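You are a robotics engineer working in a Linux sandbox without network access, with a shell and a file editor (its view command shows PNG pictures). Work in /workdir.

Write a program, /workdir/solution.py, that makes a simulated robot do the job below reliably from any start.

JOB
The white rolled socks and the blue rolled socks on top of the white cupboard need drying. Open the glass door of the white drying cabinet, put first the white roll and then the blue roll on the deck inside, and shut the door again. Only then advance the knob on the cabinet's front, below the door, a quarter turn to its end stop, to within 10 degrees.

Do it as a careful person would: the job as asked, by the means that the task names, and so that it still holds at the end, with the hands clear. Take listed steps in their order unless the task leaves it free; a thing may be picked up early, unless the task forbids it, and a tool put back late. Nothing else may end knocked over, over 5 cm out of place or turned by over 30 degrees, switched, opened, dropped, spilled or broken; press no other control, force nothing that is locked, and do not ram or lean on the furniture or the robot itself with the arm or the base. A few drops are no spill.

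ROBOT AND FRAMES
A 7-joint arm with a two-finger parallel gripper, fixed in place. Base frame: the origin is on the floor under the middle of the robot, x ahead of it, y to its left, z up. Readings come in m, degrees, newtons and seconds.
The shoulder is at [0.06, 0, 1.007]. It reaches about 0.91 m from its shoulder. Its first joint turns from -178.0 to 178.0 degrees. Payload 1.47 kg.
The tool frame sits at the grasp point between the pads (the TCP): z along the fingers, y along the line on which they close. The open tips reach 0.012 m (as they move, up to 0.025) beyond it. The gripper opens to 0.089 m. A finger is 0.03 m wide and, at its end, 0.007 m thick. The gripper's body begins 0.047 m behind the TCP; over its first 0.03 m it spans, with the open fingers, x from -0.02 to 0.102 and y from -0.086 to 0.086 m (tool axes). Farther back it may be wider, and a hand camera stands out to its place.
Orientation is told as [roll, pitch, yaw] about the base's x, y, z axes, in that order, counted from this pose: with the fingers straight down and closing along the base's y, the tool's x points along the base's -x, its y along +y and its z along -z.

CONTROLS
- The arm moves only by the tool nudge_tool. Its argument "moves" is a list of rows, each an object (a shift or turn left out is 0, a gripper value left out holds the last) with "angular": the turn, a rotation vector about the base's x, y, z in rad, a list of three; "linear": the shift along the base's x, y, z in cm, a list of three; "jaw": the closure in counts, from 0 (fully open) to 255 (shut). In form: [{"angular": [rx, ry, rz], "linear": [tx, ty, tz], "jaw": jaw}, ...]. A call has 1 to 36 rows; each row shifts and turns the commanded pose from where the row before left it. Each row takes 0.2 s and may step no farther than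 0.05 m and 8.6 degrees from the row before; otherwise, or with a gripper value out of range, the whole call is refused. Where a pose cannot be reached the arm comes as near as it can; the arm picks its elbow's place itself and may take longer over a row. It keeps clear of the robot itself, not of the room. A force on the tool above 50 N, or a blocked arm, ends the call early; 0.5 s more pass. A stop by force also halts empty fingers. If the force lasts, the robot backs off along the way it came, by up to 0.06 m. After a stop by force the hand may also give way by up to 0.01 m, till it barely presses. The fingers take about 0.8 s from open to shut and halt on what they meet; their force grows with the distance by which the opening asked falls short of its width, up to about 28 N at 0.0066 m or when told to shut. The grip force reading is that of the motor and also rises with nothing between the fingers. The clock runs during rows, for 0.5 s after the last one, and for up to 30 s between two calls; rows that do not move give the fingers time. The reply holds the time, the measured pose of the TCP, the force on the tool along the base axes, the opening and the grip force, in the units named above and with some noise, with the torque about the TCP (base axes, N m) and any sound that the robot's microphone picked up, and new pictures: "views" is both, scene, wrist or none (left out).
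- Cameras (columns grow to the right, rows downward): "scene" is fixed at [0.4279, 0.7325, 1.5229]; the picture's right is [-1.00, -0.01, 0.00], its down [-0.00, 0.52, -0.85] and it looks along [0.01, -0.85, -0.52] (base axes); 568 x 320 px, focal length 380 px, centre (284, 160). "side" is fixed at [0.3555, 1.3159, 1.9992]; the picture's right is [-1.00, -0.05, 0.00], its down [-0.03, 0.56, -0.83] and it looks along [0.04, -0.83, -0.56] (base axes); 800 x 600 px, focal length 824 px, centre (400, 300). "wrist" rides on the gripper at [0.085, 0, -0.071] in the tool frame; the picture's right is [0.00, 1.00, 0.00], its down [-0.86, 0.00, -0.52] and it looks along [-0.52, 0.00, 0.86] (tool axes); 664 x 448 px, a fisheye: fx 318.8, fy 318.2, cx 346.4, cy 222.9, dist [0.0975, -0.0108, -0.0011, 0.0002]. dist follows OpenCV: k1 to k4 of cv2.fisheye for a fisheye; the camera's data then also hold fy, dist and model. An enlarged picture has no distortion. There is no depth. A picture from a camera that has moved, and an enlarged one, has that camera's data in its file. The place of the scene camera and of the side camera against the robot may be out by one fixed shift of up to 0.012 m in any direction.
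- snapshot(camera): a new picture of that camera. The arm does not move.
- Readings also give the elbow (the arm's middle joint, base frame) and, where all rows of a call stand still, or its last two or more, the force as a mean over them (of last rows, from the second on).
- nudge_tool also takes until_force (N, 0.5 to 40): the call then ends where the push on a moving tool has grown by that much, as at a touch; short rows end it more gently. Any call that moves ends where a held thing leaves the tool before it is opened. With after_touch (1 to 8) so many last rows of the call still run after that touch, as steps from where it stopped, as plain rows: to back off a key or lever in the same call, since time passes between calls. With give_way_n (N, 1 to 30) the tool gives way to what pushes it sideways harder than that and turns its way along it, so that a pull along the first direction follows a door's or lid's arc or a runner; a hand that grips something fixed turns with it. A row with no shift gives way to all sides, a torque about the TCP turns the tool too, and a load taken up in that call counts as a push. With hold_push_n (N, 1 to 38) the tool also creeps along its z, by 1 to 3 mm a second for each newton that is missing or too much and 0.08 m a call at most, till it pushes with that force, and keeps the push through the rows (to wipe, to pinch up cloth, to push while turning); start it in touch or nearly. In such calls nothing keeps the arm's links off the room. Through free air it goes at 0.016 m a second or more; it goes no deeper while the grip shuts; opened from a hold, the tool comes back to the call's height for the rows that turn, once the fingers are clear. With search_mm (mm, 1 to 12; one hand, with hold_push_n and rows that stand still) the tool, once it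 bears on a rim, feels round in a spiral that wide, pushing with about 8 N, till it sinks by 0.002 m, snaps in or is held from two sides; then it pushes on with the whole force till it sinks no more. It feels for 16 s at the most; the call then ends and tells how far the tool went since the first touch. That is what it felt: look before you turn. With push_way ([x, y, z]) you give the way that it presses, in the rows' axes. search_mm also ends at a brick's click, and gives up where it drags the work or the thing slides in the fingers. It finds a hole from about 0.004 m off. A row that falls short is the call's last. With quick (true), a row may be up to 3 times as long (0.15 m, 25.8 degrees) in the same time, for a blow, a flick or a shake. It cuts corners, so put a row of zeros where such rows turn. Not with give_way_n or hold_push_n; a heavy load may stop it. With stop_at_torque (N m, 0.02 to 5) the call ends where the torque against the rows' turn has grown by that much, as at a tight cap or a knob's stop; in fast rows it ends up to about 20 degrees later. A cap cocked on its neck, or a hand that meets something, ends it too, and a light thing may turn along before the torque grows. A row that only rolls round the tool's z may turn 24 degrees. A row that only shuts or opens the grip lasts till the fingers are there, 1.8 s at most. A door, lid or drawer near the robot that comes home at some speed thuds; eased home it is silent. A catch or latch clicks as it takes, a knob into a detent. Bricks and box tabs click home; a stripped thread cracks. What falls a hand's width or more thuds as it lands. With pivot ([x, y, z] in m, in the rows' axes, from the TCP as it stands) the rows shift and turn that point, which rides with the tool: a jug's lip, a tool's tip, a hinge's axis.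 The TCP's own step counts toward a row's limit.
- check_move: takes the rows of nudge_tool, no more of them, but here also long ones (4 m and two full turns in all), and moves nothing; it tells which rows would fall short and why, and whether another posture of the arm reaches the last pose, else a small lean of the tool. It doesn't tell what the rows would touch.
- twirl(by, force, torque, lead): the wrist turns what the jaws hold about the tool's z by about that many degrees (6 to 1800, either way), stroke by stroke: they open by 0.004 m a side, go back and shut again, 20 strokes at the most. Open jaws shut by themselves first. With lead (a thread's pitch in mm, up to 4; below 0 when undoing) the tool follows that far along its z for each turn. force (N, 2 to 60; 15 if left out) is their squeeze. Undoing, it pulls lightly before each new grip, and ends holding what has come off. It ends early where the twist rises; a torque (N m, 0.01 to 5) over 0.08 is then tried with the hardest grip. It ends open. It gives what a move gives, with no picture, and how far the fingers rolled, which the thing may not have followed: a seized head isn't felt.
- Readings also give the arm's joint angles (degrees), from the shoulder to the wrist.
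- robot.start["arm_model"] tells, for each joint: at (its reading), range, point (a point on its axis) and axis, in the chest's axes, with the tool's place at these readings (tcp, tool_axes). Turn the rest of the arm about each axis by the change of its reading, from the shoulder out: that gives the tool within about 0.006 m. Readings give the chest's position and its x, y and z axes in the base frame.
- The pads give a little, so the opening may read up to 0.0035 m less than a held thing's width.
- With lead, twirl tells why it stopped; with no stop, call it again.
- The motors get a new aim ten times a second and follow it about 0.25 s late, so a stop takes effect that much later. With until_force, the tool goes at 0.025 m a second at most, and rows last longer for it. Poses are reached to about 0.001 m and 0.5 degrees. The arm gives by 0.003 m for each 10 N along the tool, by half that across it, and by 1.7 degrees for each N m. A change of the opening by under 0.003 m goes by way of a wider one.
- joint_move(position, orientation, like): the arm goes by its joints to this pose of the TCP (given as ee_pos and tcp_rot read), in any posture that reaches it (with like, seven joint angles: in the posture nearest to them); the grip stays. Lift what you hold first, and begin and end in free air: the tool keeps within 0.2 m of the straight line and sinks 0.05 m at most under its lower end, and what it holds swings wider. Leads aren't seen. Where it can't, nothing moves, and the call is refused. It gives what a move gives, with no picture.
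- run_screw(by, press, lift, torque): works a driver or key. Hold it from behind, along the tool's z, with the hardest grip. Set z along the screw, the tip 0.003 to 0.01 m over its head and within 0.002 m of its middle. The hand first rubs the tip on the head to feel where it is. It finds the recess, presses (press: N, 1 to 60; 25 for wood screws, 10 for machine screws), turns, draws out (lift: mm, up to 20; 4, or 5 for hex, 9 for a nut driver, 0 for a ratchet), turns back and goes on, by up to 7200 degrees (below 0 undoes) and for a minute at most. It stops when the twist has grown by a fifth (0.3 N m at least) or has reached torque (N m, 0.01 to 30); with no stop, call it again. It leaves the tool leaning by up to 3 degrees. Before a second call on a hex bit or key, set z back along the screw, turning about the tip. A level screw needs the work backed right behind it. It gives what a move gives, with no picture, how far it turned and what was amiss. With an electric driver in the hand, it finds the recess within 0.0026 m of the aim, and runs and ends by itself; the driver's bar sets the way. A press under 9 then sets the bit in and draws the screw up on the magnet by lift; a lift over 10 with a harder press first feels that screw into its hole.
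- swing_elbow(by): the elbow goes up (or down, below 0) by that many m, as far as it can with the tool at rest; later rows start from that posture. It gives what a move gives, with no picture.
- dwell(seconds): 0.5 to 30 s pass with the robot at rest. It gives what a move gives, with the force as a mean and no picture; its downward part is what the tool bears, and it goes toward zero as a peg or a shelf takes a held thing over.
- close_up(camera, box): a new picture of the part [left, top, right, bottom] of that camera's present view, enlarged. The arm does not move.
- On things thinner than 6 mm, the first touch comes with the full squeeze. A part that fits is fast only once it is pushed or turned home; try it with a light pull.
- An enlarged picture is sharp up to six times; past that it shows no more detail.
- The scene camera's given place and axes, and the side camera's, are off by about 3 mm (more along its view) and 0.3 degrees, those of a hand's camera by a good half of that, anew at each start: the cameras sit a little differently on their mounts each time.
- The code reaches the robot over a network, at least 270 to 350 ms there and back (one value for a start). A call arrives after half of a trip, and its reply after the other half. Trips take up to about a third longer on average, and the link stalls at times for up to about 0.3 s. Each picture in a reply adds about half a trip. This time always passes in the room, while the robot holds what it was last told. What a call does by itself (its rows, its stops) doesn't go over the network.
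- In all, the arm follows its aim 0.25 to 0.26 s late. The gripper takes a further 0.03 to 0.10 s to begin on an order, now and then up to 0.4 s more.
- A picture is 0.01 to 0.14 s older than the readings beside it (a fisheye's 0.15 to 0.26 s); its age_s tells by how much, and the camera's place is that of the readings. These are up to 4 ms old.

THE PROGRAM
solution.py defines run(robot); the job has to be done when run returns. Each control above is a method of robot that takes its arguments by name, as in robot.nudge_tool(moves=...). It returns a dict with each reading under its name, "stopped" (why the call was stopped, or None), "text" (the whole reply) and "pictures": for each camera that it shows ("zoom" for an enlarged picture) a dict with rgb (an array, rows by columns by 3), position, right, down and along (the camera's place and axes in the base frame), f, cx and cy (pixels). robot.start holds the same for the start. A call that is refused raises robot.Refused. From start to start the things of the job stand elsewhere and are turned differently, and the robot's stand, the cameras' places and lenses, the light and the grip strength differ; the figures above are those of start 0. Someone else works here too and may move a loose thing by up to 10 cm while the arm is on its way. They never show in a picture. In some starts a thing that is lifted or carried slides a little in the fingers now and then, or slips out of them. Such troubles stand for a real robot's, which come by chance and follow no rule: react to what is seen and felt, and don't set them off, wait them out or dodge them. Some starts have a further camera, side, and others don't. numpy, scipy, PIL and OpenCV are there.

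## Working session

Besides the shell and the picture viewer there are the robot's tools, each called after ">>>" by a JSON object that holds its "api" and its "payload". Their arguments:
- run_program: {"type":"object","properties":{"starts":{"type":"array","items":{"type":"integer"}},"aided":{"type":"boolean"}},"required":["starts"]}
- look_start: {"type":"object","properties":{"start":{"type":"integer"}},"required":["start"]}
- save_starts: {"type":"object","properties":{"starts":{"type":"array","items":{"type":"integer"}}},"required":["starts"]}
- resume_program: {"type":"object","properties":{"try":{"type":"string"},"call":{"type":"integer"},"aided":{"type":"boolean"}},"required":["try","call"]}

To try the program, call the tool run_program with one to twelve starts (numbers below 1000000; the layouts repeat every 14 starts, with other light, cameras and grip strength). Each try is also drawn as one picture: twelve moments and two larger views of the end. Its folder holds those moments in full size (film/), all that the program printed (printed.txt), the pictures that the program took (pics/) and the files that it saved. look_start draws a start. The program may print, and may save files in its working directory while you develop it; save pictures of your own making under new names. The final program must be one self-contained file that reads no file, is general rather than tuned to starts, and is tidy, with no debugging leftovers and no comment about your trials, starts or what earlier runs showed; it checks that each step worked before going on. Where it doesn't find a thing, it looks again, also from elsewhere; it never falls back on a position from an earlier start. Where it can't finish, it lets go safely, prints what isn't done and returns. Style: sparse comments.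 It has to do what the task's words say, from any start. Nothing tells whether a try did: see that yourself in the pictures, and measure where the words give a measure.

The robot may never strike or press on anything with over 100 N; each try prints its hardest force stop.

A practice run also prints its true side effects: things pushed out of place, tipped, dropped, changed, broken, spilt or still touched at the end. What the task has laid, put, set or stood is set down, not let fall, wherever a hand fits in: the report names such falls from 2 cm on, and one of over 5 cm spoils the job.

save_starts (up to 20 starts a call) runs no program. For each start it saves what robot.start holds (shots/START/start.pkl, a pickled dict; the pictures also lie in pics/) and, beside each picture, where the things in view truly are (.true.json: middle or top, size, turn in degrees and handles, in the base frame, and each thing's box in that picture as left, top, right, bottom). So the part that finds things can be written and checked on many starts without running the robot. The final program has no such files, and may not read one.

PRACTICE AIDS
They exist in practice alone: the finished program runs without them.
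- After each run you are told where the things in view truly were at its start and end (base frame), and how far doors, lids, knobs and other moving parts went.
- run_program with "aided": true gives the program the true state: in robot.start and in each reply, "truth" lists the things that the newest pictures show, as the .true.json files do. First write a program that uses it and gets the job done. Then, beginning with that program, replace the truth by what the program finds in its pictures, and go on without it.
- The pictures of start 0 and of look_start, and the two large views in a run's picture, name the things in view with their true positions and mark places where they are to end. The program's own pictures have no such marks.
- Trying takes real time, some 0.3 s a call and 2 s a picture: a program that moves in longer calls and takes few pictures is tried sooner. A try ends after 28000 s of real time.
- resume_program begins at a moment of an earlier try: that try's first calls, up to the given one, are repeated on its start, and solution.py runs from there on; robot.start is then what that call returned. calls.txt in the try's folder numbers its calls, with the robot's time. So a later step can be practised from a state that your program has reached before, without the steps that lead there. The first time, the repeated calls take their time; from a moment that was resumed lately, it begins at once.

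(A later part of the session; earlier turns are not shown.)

```bash
cd /workdir; ls -la . src dev runs; cat src/p0_head.py src/p1_arm.py
```

```text
.:
total 17708
drwxr-xr-x  8 agent agent    4096 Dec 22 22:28 .
drwxr-xr-x 22 root  root     4096 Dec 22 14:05 ..
drwxr-xr-x  2 agent agent    4096 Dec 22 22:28 dev
-rw-r--r--  1 agent agent 1333938 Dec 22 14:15 m_scene0.png
-rw-r--r--  1 agent agent 1825729 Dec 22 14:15 m_scene1.png
-rw-r--r--  1 agent agent 3248235 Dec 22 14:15 m_side0.png
-rw-r--r--  1 agent agent 4520487 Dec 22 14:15 m_side1.png
-rw-r--r--  1 agent agent 2053388 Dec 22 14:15 m_wrist0.png
-rw-r--r--  1 agent agent 2786583 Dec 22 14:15 m_wrist1.png
drwxr-xr-x  2 agent agent    4096 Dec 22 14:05 pics
drwxr-xr-x  5 agent agent    4096 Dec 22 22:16 runs
drwxr-xr-x 36 agent agent    4096 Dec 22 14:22 shots
-rw-r--r--  1 agent agent    4703 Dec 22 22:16 solution.py
drwxr-xr-x  2 agent agent    4096 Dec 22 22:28 src
drwxr-xr-x  3 agent agent    4096 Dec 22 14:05 start0
-rw-r--r--  1 agent agent 2299985 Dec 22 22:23 t.png
-rw-r--r--  1 agent agent     672 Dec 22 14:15 tab.py
-rw-r--r--  1 agent agent    1214 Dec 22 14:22 truth.py

dev:
total 48
drwxr-xr-x 2 agent agent 4096 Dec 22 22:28 .
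drwxr-xr-x 8 agent agent 4096 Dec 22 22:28 ..
-rw-r--r-- 1 agent agent 1899 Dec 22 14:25 cam0.py
-rw-r--r-- 1 agent agent  801 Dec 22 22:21 carve.py
-rw-r--r-- 1 agent agent 2090 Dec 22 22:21 carve2.py
-rw-r--r-- 1 agent agent 1812 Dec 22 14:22 kin0.py
-rw-r--r-- 1 agent agent  125 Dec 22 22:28 lib.py
-rw-r--r-- 1 agent agent  742 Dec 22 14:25 ov1.py
-rw-r--r-- 1 agent agent 2736 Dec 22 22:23 ov2.py
-rw-r--r-- 1 agent agent 1201 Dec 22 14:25 overlay.py
-rw-r--r-- 1 agent agent 1378 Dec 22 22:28 static1.py
-rw-r--r-- 1 agent agent  314 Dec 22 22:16 watchdog.py

runs:
total 20
drwxr-xr-x 5 agent agent 4096 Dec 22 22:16 .
drwxr-xr-x 8 agent agent 4096 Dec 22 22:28 ..
drwxr-xr-x 4 agent agent 4096 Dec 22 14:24 003_start0
drwxr-xr-x 4 agent agent 4096 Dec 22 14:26 004_start0
drwxr-xr-x 4 agent agent 4096 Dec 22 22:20 005_start0

src:
total 40
drwxr-xr-x 2 agent agent  4096 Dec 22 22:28 .
drwxr-xr-x 8 agent agent  4096 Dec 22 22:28 ..
-rw-r--r-- 1 agent agent  1756 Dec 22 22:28 p0_head.py
-rw-r--r-- 1 agent agent 10289 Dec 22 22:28 p1_arm.py
-rw-r--r-- 1 agent agent  6260 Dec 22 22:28 p2_plan.py
-rw-r--r-- 1 agent agent  7443 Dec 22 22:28 p3_steps.py
"""Dry two sock rolls: open the cabinet, lay them on its deck, shut it, turn the knob to DRY.

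All planning is done in the cabinet's frame, which is found in the pictures: the origin is on the
floor under the door's hinge, x points into the cabinet, y to its left, z up.
"""
import copy
import itertools
import warnings

import cv2
import numpy as np
from scipy import ndimage
from scipy.optimize import minimize
from scipy.spatial.transform import Rotation

rad = np.radians
UP = np.array([0.0, 0.0, 1.0])

# The furniture's build, in the cabinet's frame.
TOP, DECK = 0.800, 0.864
HANDLE = np.array([-0.036, -0.315, 0.985])
KNOB = np.array([0.0, -0.243, 0.829])
KNOB_DEPTH, KNOB_WIDTH = 0.017, 0.030
ROLL_HALF, ROLL_RADIUS = 0.0425, 0.0295
OPEN = 0.0886


class Stuck(Exception):
    """A step cannot be done."""


def unit(v):
    v = np.asarray(v, float)
    return v / (np.linalg.norm(v, axis=-1, keepdims=True) + 1e-12)


def turn(axis, angle):
    """Rotation matrices about an axis; both may be arrays."""
    vector = np.asarray(axis, float) * np.asarray(angle, float)[..., None]
    return Rotation.from_rotvec(vector.reshape(-1, 3)).as_matrix().reshape(vector.shape + (3,))


def apply(R, v):
    return (R @ np.asarray(v, float)[..., None])[..., 0]


def heading(angle):
    angle = np.asarray(angle, float)
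    return np.stack([np.cos(angle), np.sin(angle), np.zeros_like(angle)], -1)


def aim(azimuth, down, roll=0.0):
    """Tool axes that point along an azimuth and down by an angle, with the camera on top."""
    level = np.array([[0.0, 0, 1], [0, -1, 0], [1, 0, 0]])
    return turn(UP, azimuth) @ turn([0, 1, 0], down) @ level @ turn(UP, roll)


def wrap(angle, period=2 * np.pi):
    return (angle + period / 2) % period - period / 2


# ---------------------------------------------------------------- the arm and the room

JOINT_OFFSETS = np.array([[0, 0, 0], [0, 0, 0], [0, 0, .293], [.0525, 0, 0], [-.0775, 0, .3425],
                          [0, 0, 0], [-.076, 0, .097]])
FLANGE_TO_TCP = 0.150
Q_LOW = rad([-165, -105, -165, 20, -165, -88, -165])
Q_HIGH = rad([165, 108, 165, 163, 165, 145, 165])
LINK_BALLS = np.array([  # link, centre in its frame, radius
    (0, 0, 0, -.21, .055), (0, 0, 0, -.14, .052), (0, 0, 0, -.07, .052), (0, 0, 0, 0, .06),
    (1, 0, .085, 0, .052), (1, 0, .085, .058, .052), (1, 0, .082, .113, .052),
    (1, 0, .035, .113, .05), (1, 0, 0, .118, .05), (1, 0, 0, .173, .047),
    (2, 0, 0, -.07, .046), (2, .012, .02, -.025, .048), (2, .052, .035, 0, .047),
    (2, .052, -.01, 0, .045),
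    (3, 0, -.05, 0, .045), (3, 0, -.09, 0, .043), (3, -.038, -.092, .04, .044),
    (3, -.077, -.085, .085, .047), (3, -.077, -.04, .085, .047), (3, -.077, 0, .085, .048),
    (3, -.077, 0, .13, .046), (3, -.077, 0, .175, .046),
    (4, 0, -.025, -.138, .042), (4, 0, -.06, -.098, .04), (4, 0, -.068, -.048, .04),
    (4, 0, -.06, 0, .043),
    (5, 0, -.02, 0, .043), (5, 0, .018, 0, .044), (5, -.035, 0, .007, .05),
    (5, -.076, 0, -.005, .048), (5, -.076, 0, .037, .044), (5, -.076, 0, .077, .042)])
BALL_LINK = LINK_BALLS[:, 0].astype(int)


def finger_swing(width):
    return np.arcsin((0.0355 - (OPEN - width) / 2) / 0.055)


def tip_reach(width):
    """How far the finger tips stand beyond the TCP at an opening."""
    return 0.055 * np.cos(finger_swing(width)) - 0.030


def hand_balls(width):
    """Rows of centre (tool frame), radius and the gap that the ball has to keep."""
    tip, pad, knuckle = tip_reach(width), width / 2, finger_swing(width) + rad(24)
    balls = [(.092, 0, -.082, .022, .008), (.062, 0, -.108, .012, .008),
             (0, -.042, -.162, .014, .006)]
    for s in (-1, 1):
        balls += [(0, s * .018, -.13, .036, .006), (0, s * .018, -.105, .036, .006),
                  (0, s * .022, -.076, .03, .005), (-.041, s * .008, -.078, .016, .004),
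                  (-.041, s * .008, -.112, .016, .004),
                  (0, s * (pad + .018), tip - .058, .011, .003),
                  (0, s * (.035 + .048 * np.sin(knuckle)), .048 * np.cos(knuckle) - .091, .009, .003)]
        for t in (-1, 1):
            balls += [(t * .0115, s * (pad + .0035), tip - .0035, .004, .002),
                      (t * .009, s * (pad + .006), tip - .022, .007, .002),
                      (t * .008, s * (pad + .007), tip - .04, .008, .002),
                      (t * .011, s * .034, -.058, .012, .004)]
    return np.array(balls)


def block(x, y, z):
    """An obstacle: centre, half sizes, turn and rounding."""
    spans = np.array([x, y, z], float)
    return [*spans.mean(1), *(np.ptp(spans, axis=1) / 2), 0.0, 0.0]


def post(x, y, radius, z):
    return [x, y, np.mean(z), 0, 0, np.ptp(z) / 2, 0.0, radius]


FURNITURE = [
    block((-.046, .42), (-.372, .732), (0, TOP)),           # cupboard
    block((-2, 2), (-2, 2), (0, .735)),                     # all that is below the robot's foot
    block((-2, 2), (-1, -.396), (0, 3)), block((.425, 1), (-2, 2), (0, 3)),  # walls
    block((0, .376), (-.34, 0), (TOP, DECK)), block((.018, .376), (-.34, 0), (1.08, 1.103)),
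    block((.018, .376), (-.021, 0), (TOP, 1.1)), block((.018, .376), (-.34, -.319), (TOP, 1.1)),
    block((.34, .376), (-.34, 0), (TOP, 1.1)),
    block((-.015, .2), (.425, .73), (TOP, .84)),            # the shoe care things
    post(.29, .385, .115, (TOP, .91)), block((.22, .42), (.5, .73), (TOP, .97))]
KNOB_BLOCK = block((-KNOB_DEPTH, 0), (-.258, -.228), (.814, .844))
DOOR_BLOCKS = np.array([
    block((0, .02), (-.338, 0), (.865, 1.102)), block((-.041, -.031), (-.32, -.31), (.92, 1.05)),
    block((-.041, 0), (-.32, -.31), (.92, .93)), block((-.041, 0), (-.32, -.31), (1.04, 1.05))],
    np.float32)


def roll_block(centre, yaw):
    return [*centre, ROLL_HALF, .032, ROLL_RADIUS, yaw, 0.0]


def gap_to(points, blocks):
    """Distance from each point to the nearest of the blocks."""
    x, y, z = np.ascontiguousarray(np.moveaxis(points, -1, 0))
    nearest = np.full(x.shape, 9, np.float32)
    for cx, cy, cz, hx, hy, hz, yaw, rounding in np.asarray(blocks, np.float32):
        dx, dy = x - cx, y - cy
        if yaw:
            dx, dy = np.cos(yaw) * dx + np.sin(yaw) * dy, np.cos(yaw) * dy - np.sin(yaw) * dx
        flat = np.maximum(abs(dx) - hx, 0) ** 2 + np.maximum(abs(dy) - hy, 0) ** 2
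        if rounding:
            flat = np.maximum(np.sqrt(flat) - rounding, 0) ** 2
        np.minimum(nearest, flat + np.maximum(abs(z - cz) - hz, 0) ** 2, out=nearest)
    return np.sqrt(nearest)


class Model:
    """The arm in the room. Its methods take whole batches of postures."""

    def __init__(self, shoulder_in_base):
        self.shoulder_in_base = np.asarray(shoulder_in_base, float)
        self.door = 0.0
        self.width = OPEN
        self.rolls = {}
        self.load = None
        self.knob_in_the_way = True
        self.place(np.zeros(3), 0.0)

    def but(self, **changes):
        other = copy.copy(self)
        vars(other).update(changes)
        return other

    def without(self, name):
        return self.but(rolls={k: v for k, v in self.rolls.items() if k != name})

    def place(self, origin, yaw):
        """Set where the cabinet's frame lies in the base frame."""
        self.origin, self.yaw, self.axes = np.array(origin, float), float(yaw), turn(UP, yaw)
        self.shoulder = self.from_base(self.shoulder_in_base)
        mast, head = self.from_base([[-.105, .165, 0], [-.055, .15, 0]])
        self.mast = [post(*mast[:2], .035, (0, 1.6)), post(*head[:2], .08, (1.43, 1.63))]

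    def from_base(self, p):
        return (np.asarray(p, float) - self.origin) @ self.axes

    def to_base(self, p):
        return np.asarray(p, float) @ self.axes.T + self.origin

    def links(self, Q):
        """Axes and origins of the seven links."""
        n = len(Q)
        cos, sin = np.cos(Q)[..., None], np.sin(Q)[..., None]
        R, P = np.empty((n, 7, 3, 3)), np.empty((n, 7, 3))
        x, y, z = (np.broadcast_to(a, (n, 3)) for a in self.axes)
        p = self.shoulder
        for j, (ox, _, oz) in enumerate(JOINT_OFFSETS):
            p = p + ox * x + oz * z
            c, s = cos[:, j], sin[:, j]
            if j % 2:
                x, z = c * x - s * z, s * x + c * z
            else:
                x, y = c * x + s * y, c * y - s * x
            R[:, j, :, 0], R[:, j, :, 1], R[:, j, :, 2], P[:, j] = x, y, z, p
        return R, P

    @staticmethod
    def tool_of(R, P):
        return P[:, 6] + FLANGE_TO_TCP * R[:, 6, :, 2], R[:, 6] * [-1, -1, 1]

    def tool(self, Q):
        Q = np.asarray(Q, float)
        p, R = self.tool_of(*self.links(Q.reshape(-1, 7)))
        return p.reshape(Q.shape[:-1] + (3,)), R.reshape(Q.shape[:-1] + (3, 3))

    def solve(self, Q, p, R, rounds):
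        """Least joint motion to the poses, as the arm itself makes it; also what is left over."""
        for k in range(rounds + 1):
            axes, origins = self.links(Q)
            now_p, now_R = self.tool_of(axes, origins)
            error = np.concatenate([p - now_p, 0.15 * np.cross(now_R, R, axis=-2).sum(-1)], -1)
            if k == rounds:
                flipped = (now_R * R).sum((-1, -2)) < 1
                return Q, np.linalg.norm(error, axis=-1) + flipped
            spin = axes[:, range(7), :, [2, 1, 2, 1, 2, 1, 2]].swapaxes(0, 1)
            J = np.concatenate([np.cross(spin, now_p[:, None] - origins), 0.3 * spin], -1)
            JJ = J.swapaxes(1, 2) @ J + 5e-5 * np.eye(6)
            step = apply(J, np.linalg.solve(JJ, error[..., None])[..., 0])
            step *= np.minimum(1, 0.3 / (abs(step).max(-1, keepdims=True) + 1e-9))
            Q = np.clip(Q + step, Q_LOW, Q_HIGH)

    def track(self, Q, P, R):
        """Postures along paths of poses, and whether each path is followed smoothly."""
        out, good = [], np.ones(len(Q), bool)
        for t in range(P.shape[1]):
            before = Q
            Q, miss = self.solve(Q, P[:, t], R[:, t], 3)
            good &= (miss < 0.001) & (abs(Q - before).max(-1) < rad(20))
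            out.append(Q)
        out = np.stack(out, 1)
        return out, good & ((out > Q_LOW) & (out < Q_HIGH)).all((1, 2))

    def clearance(self, Q, door=None):
        """The least room to spare of each posture, below zero where something is too near."""
        shape = Q.shape[:-1]
        Q = Q.reshape(-1, 7)
        door = np.broadcast_to(self.door if door is None else door, shape).reshape(-1)
        parts = [self._clearance(Q[i:i + 400], door[i:i + 400]) for i in range(0, len(Q), 400)]
        return np.concatenate(parts + [np.zeros(0)]).reshape(shape)

    def _clearance(self, Q, door):
        hand = hand_balls(self.width)
        if self.load is not None:
            centre, axis = self.load
            hand = np.r_[hand, [(*(centre + s * axis), ROLL_RADIUS, .002)
                                for s in (-.027, -.009, .009, .027)]]
        R, P = self.links(Q)
        tcp, tool = self.tool_of(R, P)
        arm = P[:, BALL_LINK] + np.einsum('nbij,bj->nbi', R[:, BALL_LINK], LINK_BALLS[:, 1:4])
        balls = np.concatenate([arm, tcp[:, None] + hand[:, :3] @ tool.swapaxes(1, 2)], 1)
        balls = balls.astype(np.float32)
        radius = np.r_[LINK_BALLS[:, 4] + 0.012, hand[:, 3] + hand[:, 4]]
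        link = np.r_[BALL_LINK, np.full(len(hand), 6)]

        blocks = FURNITURE + self.mast + [roll_block(*r) for r in self.rolls.values()]
        blocks += [KNOB_BLOCK] * self.knob_in_the_way
        moving = balls[:, link > 0]
        on_door = moving @ turn(UP, -door).astype(np.float32)
        gap = np.minimum(gap_to(moving, blocks), gap_to(on_door, DOOR_BLOCKS))
        least = (gap - radius[link > 0]).min(1)
        for far, near in ((link == 6, link <= 3), ((link == 4) | (link == 5), link <= 1)):
            a, b = balls[:, far], balls[:, near]
            squared = (a * a).sum(-1)[..., None] + (b * b).sum(-1)[:, None] - 2 * a @ b.swapaxes(1, 2)
            apart = np.sqrt(np.maximum(squared, 0)) - radius[far][:, None] - radius[near] - 0.005
            least = np.minimum(least, apart.min((1, 2)))
        return least
```

```bash
cd /workdir; cat src/p2_plan.py src/p3_steps.py; cat dev/lib.py dev/static1.py dev/watchdog.py truth.py
```

```text
# ---------------------------------------------------------------- planning

RNG = np.random.default_rng(7)


class Options:
    """Ways to do one step: each a path of tool poses, with a cost and the door's angle on the way."""

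    def __init__(self, P, R, cost, door=None, **facts):
        self.P = P
        self.R = np.broadcast_to(R if R.ndim == 4 else R[:, None], P.shape + (3,))
        self.cost, self.door, self.facts = cost, door, facts


def line(a, b, n):
    """n points from just after a to b, for batches of points."""
    return a[:, None] + (b - a)[:, None] * (np.arange(1, n + 1) / n)[:, None]


def strain(Q):
    """A small cost for postures that are twisted or near a joint's limit."""
    near_limit = np.maximum(0, rad(25) - np.minimum(Q - Q_LOW, Q_HIGH - Q))
    near_limit[..., 3] *= Q[..., 3] > rad(90)
    twist = Q[..., 2] ** 2 + 0.3 * Q[..., 4] ** 2 + 0.3 * Q[..., 6] ** 2
    return (0.002 * twist + 0.02 * near_limit.sum(-1)).max(-1)


def rate(model, options, which, Q):
    """Scores of the options when begun in these postures, -inf where they fail."""
    path, good = model.track(Q, options.P[which], options.R[which])
    score = np.full(len(Q), -np.inf)
    room = model.clearance(path[good], options.door)
    jerk = abs(np.diff(path[good], axis=1, prepend=Q[good, None])).max((1, 2), initial=0)
    value = (np.minimum(room.min(1, initial=9), 0.012) + 0.4 * np.minimum(room, 0.04).mean(1)
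             - strain(path[good]) - 0.02 * jerk - options.cost[which[good]])
    score[good] = np.where(room.min(1, initial=9) > 0, value, -np.inf)
    return score, path


def postures(model, options, tries=600):
    """The best pairs of an option and a posture to begin it in, wherever the arm is now."""
    if not len(options.P):
        return np.zeros(0, int), np.zeros((0, 7)), np.zeros(0)
    which = RNG.permutation(np.resize(np.arange(len(options.P)), max(tries, len(options.P))))
    p, R = options.P[which, 0], options.R[which, 0]
    way = model.to_base(p - 0.2 * R[..., 2]) - model.shoulder_in_base
    seeds = RNG.normal(rad([0, 15, 0, 90, 0, 35, 0]), rad([20, 20, 35, 20, 60, 45, 50]), (len(p), 7))
    seeds[:, 0] += np.arctan2(way[:, 1], way[:, 0])
    Q, miss = model.solve(np.clip(seeds, Q_LOW, Q_HIGH), p, R, 22)
    which, Q = which[miss < 0.001], Q[miss < 0.001]
    score, _ = rate(model, options, which, Q)
    order = np.argsort(-score)[:np.isfinite(score).sum()]
    return which[order], Q[order], score[order]


def sweep(model, A, B, least, n=12):
    """Whether straight joint moves keep this much room."""
    return model.clearance(line(A, B, n)).min(1, initial=9) > least


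def stopovers(model, ends, n, least):
    """Free postures with the hand raised or drawn back from the given ones."""
    Q = ends[RNG.integers(len(ends), size=n)]
    p, R = model.tool(Q)
    far = RNG.uniform(0.2, 1, (n, 1))
    shift = far * (RNG.uniform(0, .42, (n, 1)) * UP - RNG.uniform(0, .12, (n, 1)) * R[..., 2]
                   + RNG.uniform(0, .15, (n, 1)) * unit(model.shoulder - p) + RNG.normal(0, .05, (n, 3)))
    Q, _ = model.solve(Q, p + shift, turn(RNG.normal(0, .25, (n, 3)), far[:, 0]) @ R, 6)
    return Q[model.clearance(Q) > least]


def route_poses(model, corners):
    """Tool poses, evenly spaced, along routes that run straight in the joints between corners."""
    legs = abs(np.diff(corners, axis=1)).max(-1) + 1e-6
    marks = np.c_[np.zeros(len(legs)), np.cumsum(legs, 1)]
    n = int(marks[:, -1].max() / rad(3.5)) + 3
    Q = np.array([[np.interp(np.linspace(0, m[-1], n), m, c[:, j]) for j in range(7)]
                  for m, c in zip(marks, corners)])
    return model.tool(Q.swapaxes(1, 2))


def routes(model, q, goals, least, n):
    """Up to n free routes from q to any of the goals, by way of two stopovers at most."""
    early = np.r_[q[None], stopovers(model, q[None], 90, least)]
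    early = early[sweep(model, np.broadcast_to(q, early.shape), early, least, 8)]
    found = []
    for g, goal in enumerate(goals):
        late = np.r_[goal[None], stopovers(model, goal[None], 24, least)]
        late = late[sweep(model, late, np.broadcast_to(goal, late.shape), least, 8)]
        pairs = np.array([(q, a, b, goal) for a in early for b in late]).reshape(-1, 4, 7)
        length = np.linalg.norm(np.diff(pairs, axis=1), axis=-1).sum(1)
        pairs = pairs[np.argsort(length + RNG.uniform(0, 1.5, len(pairs)) * (length > length.min(initial=9)))[:60]]
        free = pairs[sweep(model, pairs[:, 1], pairs[:, 2], least, 16)]
        found += [(g, r) for r in free[:max(n // len(goals), 4)]]
    return np.array([g for g, _ in found], int), np.array([r for _, r in found])


def plan(model, q, options, during=None, rounds=4):
    """The best option, and poses that take the arm from q to its beginning; None if there is none."""
    during = during or model
    best = None
    for attempt in range(rounds):
        which, goals, score = postures(during, options)
        room = model.clearance(goals)
        which, goals, score, room = (a[room > 0.002] for a in (which, goals, score, room))
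        if not len(which):
            if attempt:
                break
            continue
        pick = np.argsort(0.003 * np.linalg.norm(goals - q, axis=1) - score)[:10]
        least = min(0.02 / (1 + attempt), model.clearance(q[None])[0] - 0.002, room[pick].max() - 0.002)
        goal, corners = routes(model, q, goals[pick], least, 60)
        if not len(goal):
            continue
        P, R = route_poses(model, corners)
        path, good = model.track(np.tile(q, (len(P), 1)), P, R)
        spare = model.clearance(path)
        chosen = which[pick][goal]
        value, _ = rate(during, options, chosen, path[:, -1])
        steps = np.diff(path, axis=1)
        value += (0.3 * np.minimum(spare.min(1), 0.025) - 0.3 * strain(path)
                  - 0.001 * np.linalg.norm(steps, axis=-1).sum(1) - 0.01 * abs(steps).max((1, 2)))
        value[~good | (spare.min(1) < min(least, 0.006))] = -np.inf
        i = value.argmax()
        if np.isfinite(value[i]) and (best is None or value[i] > best[0]):
            best = value[i], chosen[i], P[i], R[i]
        if best and best[0] > score[0] - 0.006 * (attempt + 1):
            break
    return best and best[1:]


# ---------------------------------------------------------------- the ways to do each step

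def spread(low, high, n):
    return RNG.uniform(low, high, n)


def look_options(model, target, distance, azimuth, down, n=150):
    """Poses from which the hand camera sees the target above the finger tips."""
    sight_azimuth, sight_down = spread(*rad(azimuth), n), spread(*rad(down), n)
    away = spread(*distance, n)
    R = aim(sight_azimuth, sight_down - rad(20))
    camera = target - away[:, None] * aim(sight_azimuth, sight_down)[..., 2]
    cost = 0.004 * (((sight_azimuth - rad(np.mean(azimuth))) / rad(np.ptp(azimuth))) ** 2
                    + ((sight_down - rad(np.mean(down))) / rad(np.ptp(down))) ** 2) * 4
    return Options((camera - apply(R, [.085, 0, -.071]))[:, None], R, cost + 0.03 * away)


DOOR_WIDTH, DOOR_LEAD = 0.045, 4


def door_options(start, end, n=400):
    """Take the handle, swing it from one angle to the other and draw back.

    The hand rolls round the upright bar as it goes, so that the arm need not follow the door's turn.
    """
    angles = np.linspace(start, end, int(abs(end - start) / rad(5)) + 2)
    angles = np.r_[[start] * DOOR_LEAD, angles, [end] * DOOR_LEAD]
    shut_lean, open_lean, down = spread(rad(-55), rad(-10), n), spread(rad(-50), rad(55), n), spread(0, rad(50), n)
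    lean = shut_lean[:, None] + (open_lean - shut_lean)[:, None] * angles / rad(110)
    R = aim(lean - angles, down[:, None])
    back = np.r_[np.linspace(1, 0, DOOR_LEAD + 1)[:-1], np.zeros(len(angles) - 2 * DOOR_LEAD),
                 np.linspace(0, 1, DOOR_LEAD + 1)[1:]]
    P = apply(turn(UP, -angles), HANDLE) - R[..., 2] * (0.007 + 0.065 * back)[:, None]
    cost = 0.004 * abs(open_lean - shut_lean) + 0.003 * (shut_lean ** 2 + open_lean ** 2) + 0.003 * down
    return Options(P, R, cost, angles)


GRASP_LEAD = 5


def surface_gap(points, centre, axis):
    """Distance of points from a roll's surface."""
    offset = points - centre
    along = offset @ axis
    out = np.linalg.norm(offset - along[..., None] * axis, axis=-1)
    return np.hypot(np.maximum(abs(along) - ROLL_HALF, 0), np.maximum(out - ROLL_RADIUS, 0))


def grasp_options(model, centre, yaw, pitch, width=OPEN, n=6000):
    """Grips across the roll, with the hand pitched along its axis: come in, grip, lift."""
    along = yaw + np.pi * RNG.integers(2, size=n)
    bold = spread(0, 1, n) ** 0.5
    skew, cant = bold * spread(-1, 1, n) * rad(25), bold * spread(-1, 1, n) * rad(28)
    down, short, high = spread(*rad(pitch), n), spread(-.005, .042, n), spread(.002, .016, n)
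    axis = heading(along)
    R = turn(axis, cant) @ aim(along + skew, down)
    p = centre - short[:, None] * axis + high[:, None] * UP

    # The roll's axis has to run through the pads for a good stretch, and the open hand must miss it.
    stations = centre + np.linspace(-ROLL_HALF, ROLL_HALF, 35)[:, None] * heading(yaw)
    in_tool = (stations - p[:, None]) @ R
    on_pad = (abs(in_tool[..., 0]) < .012) & (abs(in_tool[..., 2]) < tip_reach(2 * ROLL_RADIUS) - .003)
    hold = on_pad.mean(1) * 2 * ROLL_HALF
    p += R[..., 1] * ((in_tool[..., 1] * on_pad).sum(1) / np.maximum(on_pad.sum(1), 1))[:, None]
    way = unit(R[..., 2] - spread(0, 1, n)[:, None] * UP * (down < rad(60))[:, None])
    inward = line(p - 0.1 * way, p, GRASP_LEAD + 1)
    hand = hand_balls(width)
    balls = inward[:, -3:, None] + (hand[:, :3] @ R.swapaxes(1, 2))[:, None]
    miss = (surface_gap(balls, centre, heading(yaw)) - hand[:, 3]).min((1, 2))
    palm = np.maximum(surface_gap(p - .047 * R[..., 2], centre, heading(yaw)), 0)
    room = gap_to(balls[:, -1].astype(np.float32), FURNITURE + [roll_block(*r) for r in model.rolls.values()])
    good = ((hold > .016) & (miss > .004) & (palm > .005)
            & ((room - hand[:, 3] - hand[:, 4]).min(1) > 0)
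            & (np.linalg.norm(p - model.shoulder, axis=1) < 0.904))

    home = unit((model.shoulder - p) * [1, 1, 0])
    stretched = np.clip(np.linalg.norm(p - model.shoulder, axis=1) - 0.8, 0, 0.1)[:, None]
    P = np.concatenate([inward, line(p, p + 0.07 * UP + 0.4 * stretched * home, 4)], 1)
    cost = (0.03 * skew ** 2 + 0.04 * cant ** 2 + 0.5 * np.maximum(.03 - hold, 0)
            + 0.15 * abs(short - 0.012) + 0.8 * np.maximum(.009 - miss, 0))
    return Options(P[good], R[good], cost[good], along=along[good], down=down[good])


def cheapest(options, n, extra=0.0):
    """A varied choice of n options that favours the cheap ones."""
    cost = options.cost + extra
    keep = np.argsort(cost + spread(0, 0.012, len(cost)))[:n]
    return Options(options.P[keep], options.R[keep], cost[keep], options.door,
                   **{k: v[keep] for k, v in options.facts.items()})


def carried(p, R, centre, along):
    """A gripped roll's centre and axis in the tool frame, once the pads have squared it up."""
    centre, axis = (centre - p) @ R, heading(along) @ R
    return centre * [1, 0, 1], unit(axis * [1, 0, 1])


def setting_poses(load, upright, centres, along, tilt):
    """Tool poses that hold a roll just over a surface, the same side up as it lay, far end low."""
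    centre, axis = load
    side = unit(np.cross(upright, axis))
    held = np.stack([axis, side, np.cross(axis, side)], 1)
    R = turn(UP, along) @ turn([0, 1, 0], tilt) @ held.T
    rise = ROLL_RADIUS * np.cos(tilt) + 0.048 * abs(np.sin(tilt)) + 0.008
    return centres + rise[:, None] * UP - apply(R, centre), R


DECK_LEAD = 8


def deck_options(load, upright, first, n=400):
    """Carry a roll in through the doorway and lower it to just over the deck."""
    centres = np.c_[spread(.085, .16, n), spread(-.255, -.19, n) if first else spread(-.26, -.085, n),
                    np.full(n, DECK)]
    along, tilt = spread(rad(-45), rad(15), n), spread(-1, 1, n) * spread(0, rad(22), n)
    p, R = setting_poses(load, upright, centres, along, tilt)
    over = p + 0.012 * UP
    outside = over - heading(along * spread(0, 1, n)) * (centres[:, :1] + 0.05) + spread(0, .05, n)[:, None] * UP
    P = np.concatenate([outside[:, None], line(outside, over, DECK_LEAD - 1), p[:, None]], 1)
    cost = 0.1 * tilt ** 2 + 0.005 * along ** 2 + 0.1 * abs(centres[:, 0] - 0.11)
    cost += 0.15 * abs(centres[:, 1] + (0.235 if first else 0.125))
    return Options(P, R, cost, centre=centres + ROLL_RADIUS * UP, along=along)


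KNOB_LEAD, KNOB_OPENING = 4, 0.040


def knob_options(sweep_angle, n=400):
    """Take the knob between the finger tips, a little over its middle, and turn about its axis."""
    down, lean, offset = spread(rad(4), rad(24), n), spread(rad(-8), rad(2), n), spread(.003, .008, n)
    first = -sweep_angle / 2 + spread(-1, 1, n) * rad(10)
    R = aim(lean, down)
    corner = tip_reach(KNOB_WIDTH) * R[:, 0, 2] + 0.015 * abs(R[:, 0, 0]) + 0.022 * abs(R[:, 0, 1])
    p = np.c_[-0.0035 - corner, np.zeros(n), offset]
    p[:, 1:] += R[:, 1:, 2] / R[:, :1, 2] * (p[:, :1] + 0.011)
    steps = int(sweep_angle / rad(7)) + 1
    angles = first[:, None] + np.r_[np.zeros(KNOB_LEAD), np.linspace(0, sweep_angle, steps + 1),
                                    np.full(KNOB_LEAD, sweep_angle)]
    back = np.r_[np.linspace(1, 0, KNOB_LEAD + 1)[:-1], np.zeros(steps + 1), np.linspace(0, 1, KNOB_LEAD + 1)[1:]]
    spin = turn([1, 0, 0], angles)
    P = KNOB + apply(spin, p[:, None]) + back[:, None] * [-0.06, 0, 0.006]
    return Options(P, spin @ R[:, None], 0.012 * down + 0.03 * abs(lean) + 0.2 * offset)

import sys,glob
sys.path.insert(0,'/workdir')
exec(''.join(open(f).read() for f in sorted(glob.glob('/workdir/src/p*.py'))))
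from lib import *
import truth,time
np.set_printoptions(precision=3,suppress=True,linewidth=200)
def layout(i):
    s,th=truth.load(i); p,a=truth.cab(th); m=Model([.06,0,1.007]); m.place([*p,0],a)
    rolls=[(m.from_base(t['centre']),rad(t['yaw'])-a) for t in th if t['name']=='rolled socks']
    return s,m,rolls
if __name__=='__main__':
  for i in range(14):
    t0=time.time(); s,m,rolls=layout(i); m.rolls=dict(enumerate(rolls))
    if i==0: print(m.to_base(m.tool(rad(s['joint angles']))[0]),s['ee_pos'])
    def rep(m,o):
        w,Q,sc=postures(m,o); return f'{len(w):3d}/{sc[0]*1000:4.0f}' if len(w) else '  ---   '
    out=f'L{i:2d} look '+rep(m,look_options(m,np.array([0,-.17,.93]),(.3,.42),(-45,15),(15,50)))
    out+=' knob '+rep(m.but(width=KNOB_OPENING,knob_in_the_way=False),knob_options(rad(96)))
    for d in (90,100,108):
        md=m.but(door=rad(d)); out+=f'\n    door{d:3d} '+rep(m.but(width=DOOR_WIDTH),door_options(0,rad(d)))
        for k,(c,y) in enumerate(rolls):
            o=grasp_options(md.without(k),c,y,(18,68)); out+=f' | roll{k} {len(o.P):4d} '+rep(md.without(k),cheapest(o,600))
        for dn in (25,40,55):
            R=aim(0,rad(dn)); load=carried(np.array([-.012,0,.008]),R,np.zeros(3),0.)
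            out+=f' | deck{dn} '+rep(md.but(load=load,width=.075),deck_options(load,UP@R,True))
    print(out,round(time.time()-t0,1),flush=True)
import threading, os, sys, time
def watchdog(seconds):
    def bite():
        import traceback
        for f in sys._current_frames().values(): print(''.join(traceback.format_stack(f)[-4:]))
        print('WATCHDOG',flush=True); os._exit(3)
    t=threading.Timer(seconds,bite); t.daemon=True; t.start(); return t
import pickle,json,glob,os,numpy as np
def load(i):
    s=pickle.load(open(f'/workdir/shots/{i}/start.pkl','rb'))
    seen={}
    for f in glob.glob(f'/workdir/shots/{i}/pics/*.true.json'):
        for t in json.load(open(f))['things']:
            seen[(t['name'],tuple(t.get('centre',t.get('top',[0]))))]=t
    return s,list(seen.values())
def cab(things):
    d=[t for t in things if t['name']=='shoe dryer door'][0]
    k=[t for t in things if t['name']=='shoe dryer knob'][0]
    return np.array(d['pivot'][:2]),np.arctan2(k['axis'][1],k['axis'][0])
def starts(): return sorted(int(x) for x in os.listdir('/workdir/shots'))
if __name__=='__main__':
  for i in sorted(starts(),key=lambda i:(i%14,i)):
    s,th=load(i); p,a=cab(th); R=np.array([[np.cos(a),np.sin(a)],[-np.sin(a),np.cos(a)]])
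    out=f"{i:6d} L{i%14:2d} yaw {np.degrees(a):3.0f} sh {np.round(R@(np.array([.06,0])-p),3)} {'S' if 'side' in s['pictures'] else '-'} cam {np.round(s['pictures']['scene']['position'],2)}"
    for t in th:
        if t['name']=='rolled socks':
            c=np.array(t['centre']); out+=f" | {np.round(R@(c[:2]-p),3)} ax {(t['yaw']-np.degrees(a)+90)%180-90:4.0f} d {np.linalg.norm(c-[.06,0,1.007]):.3f}"
    print(out)
```

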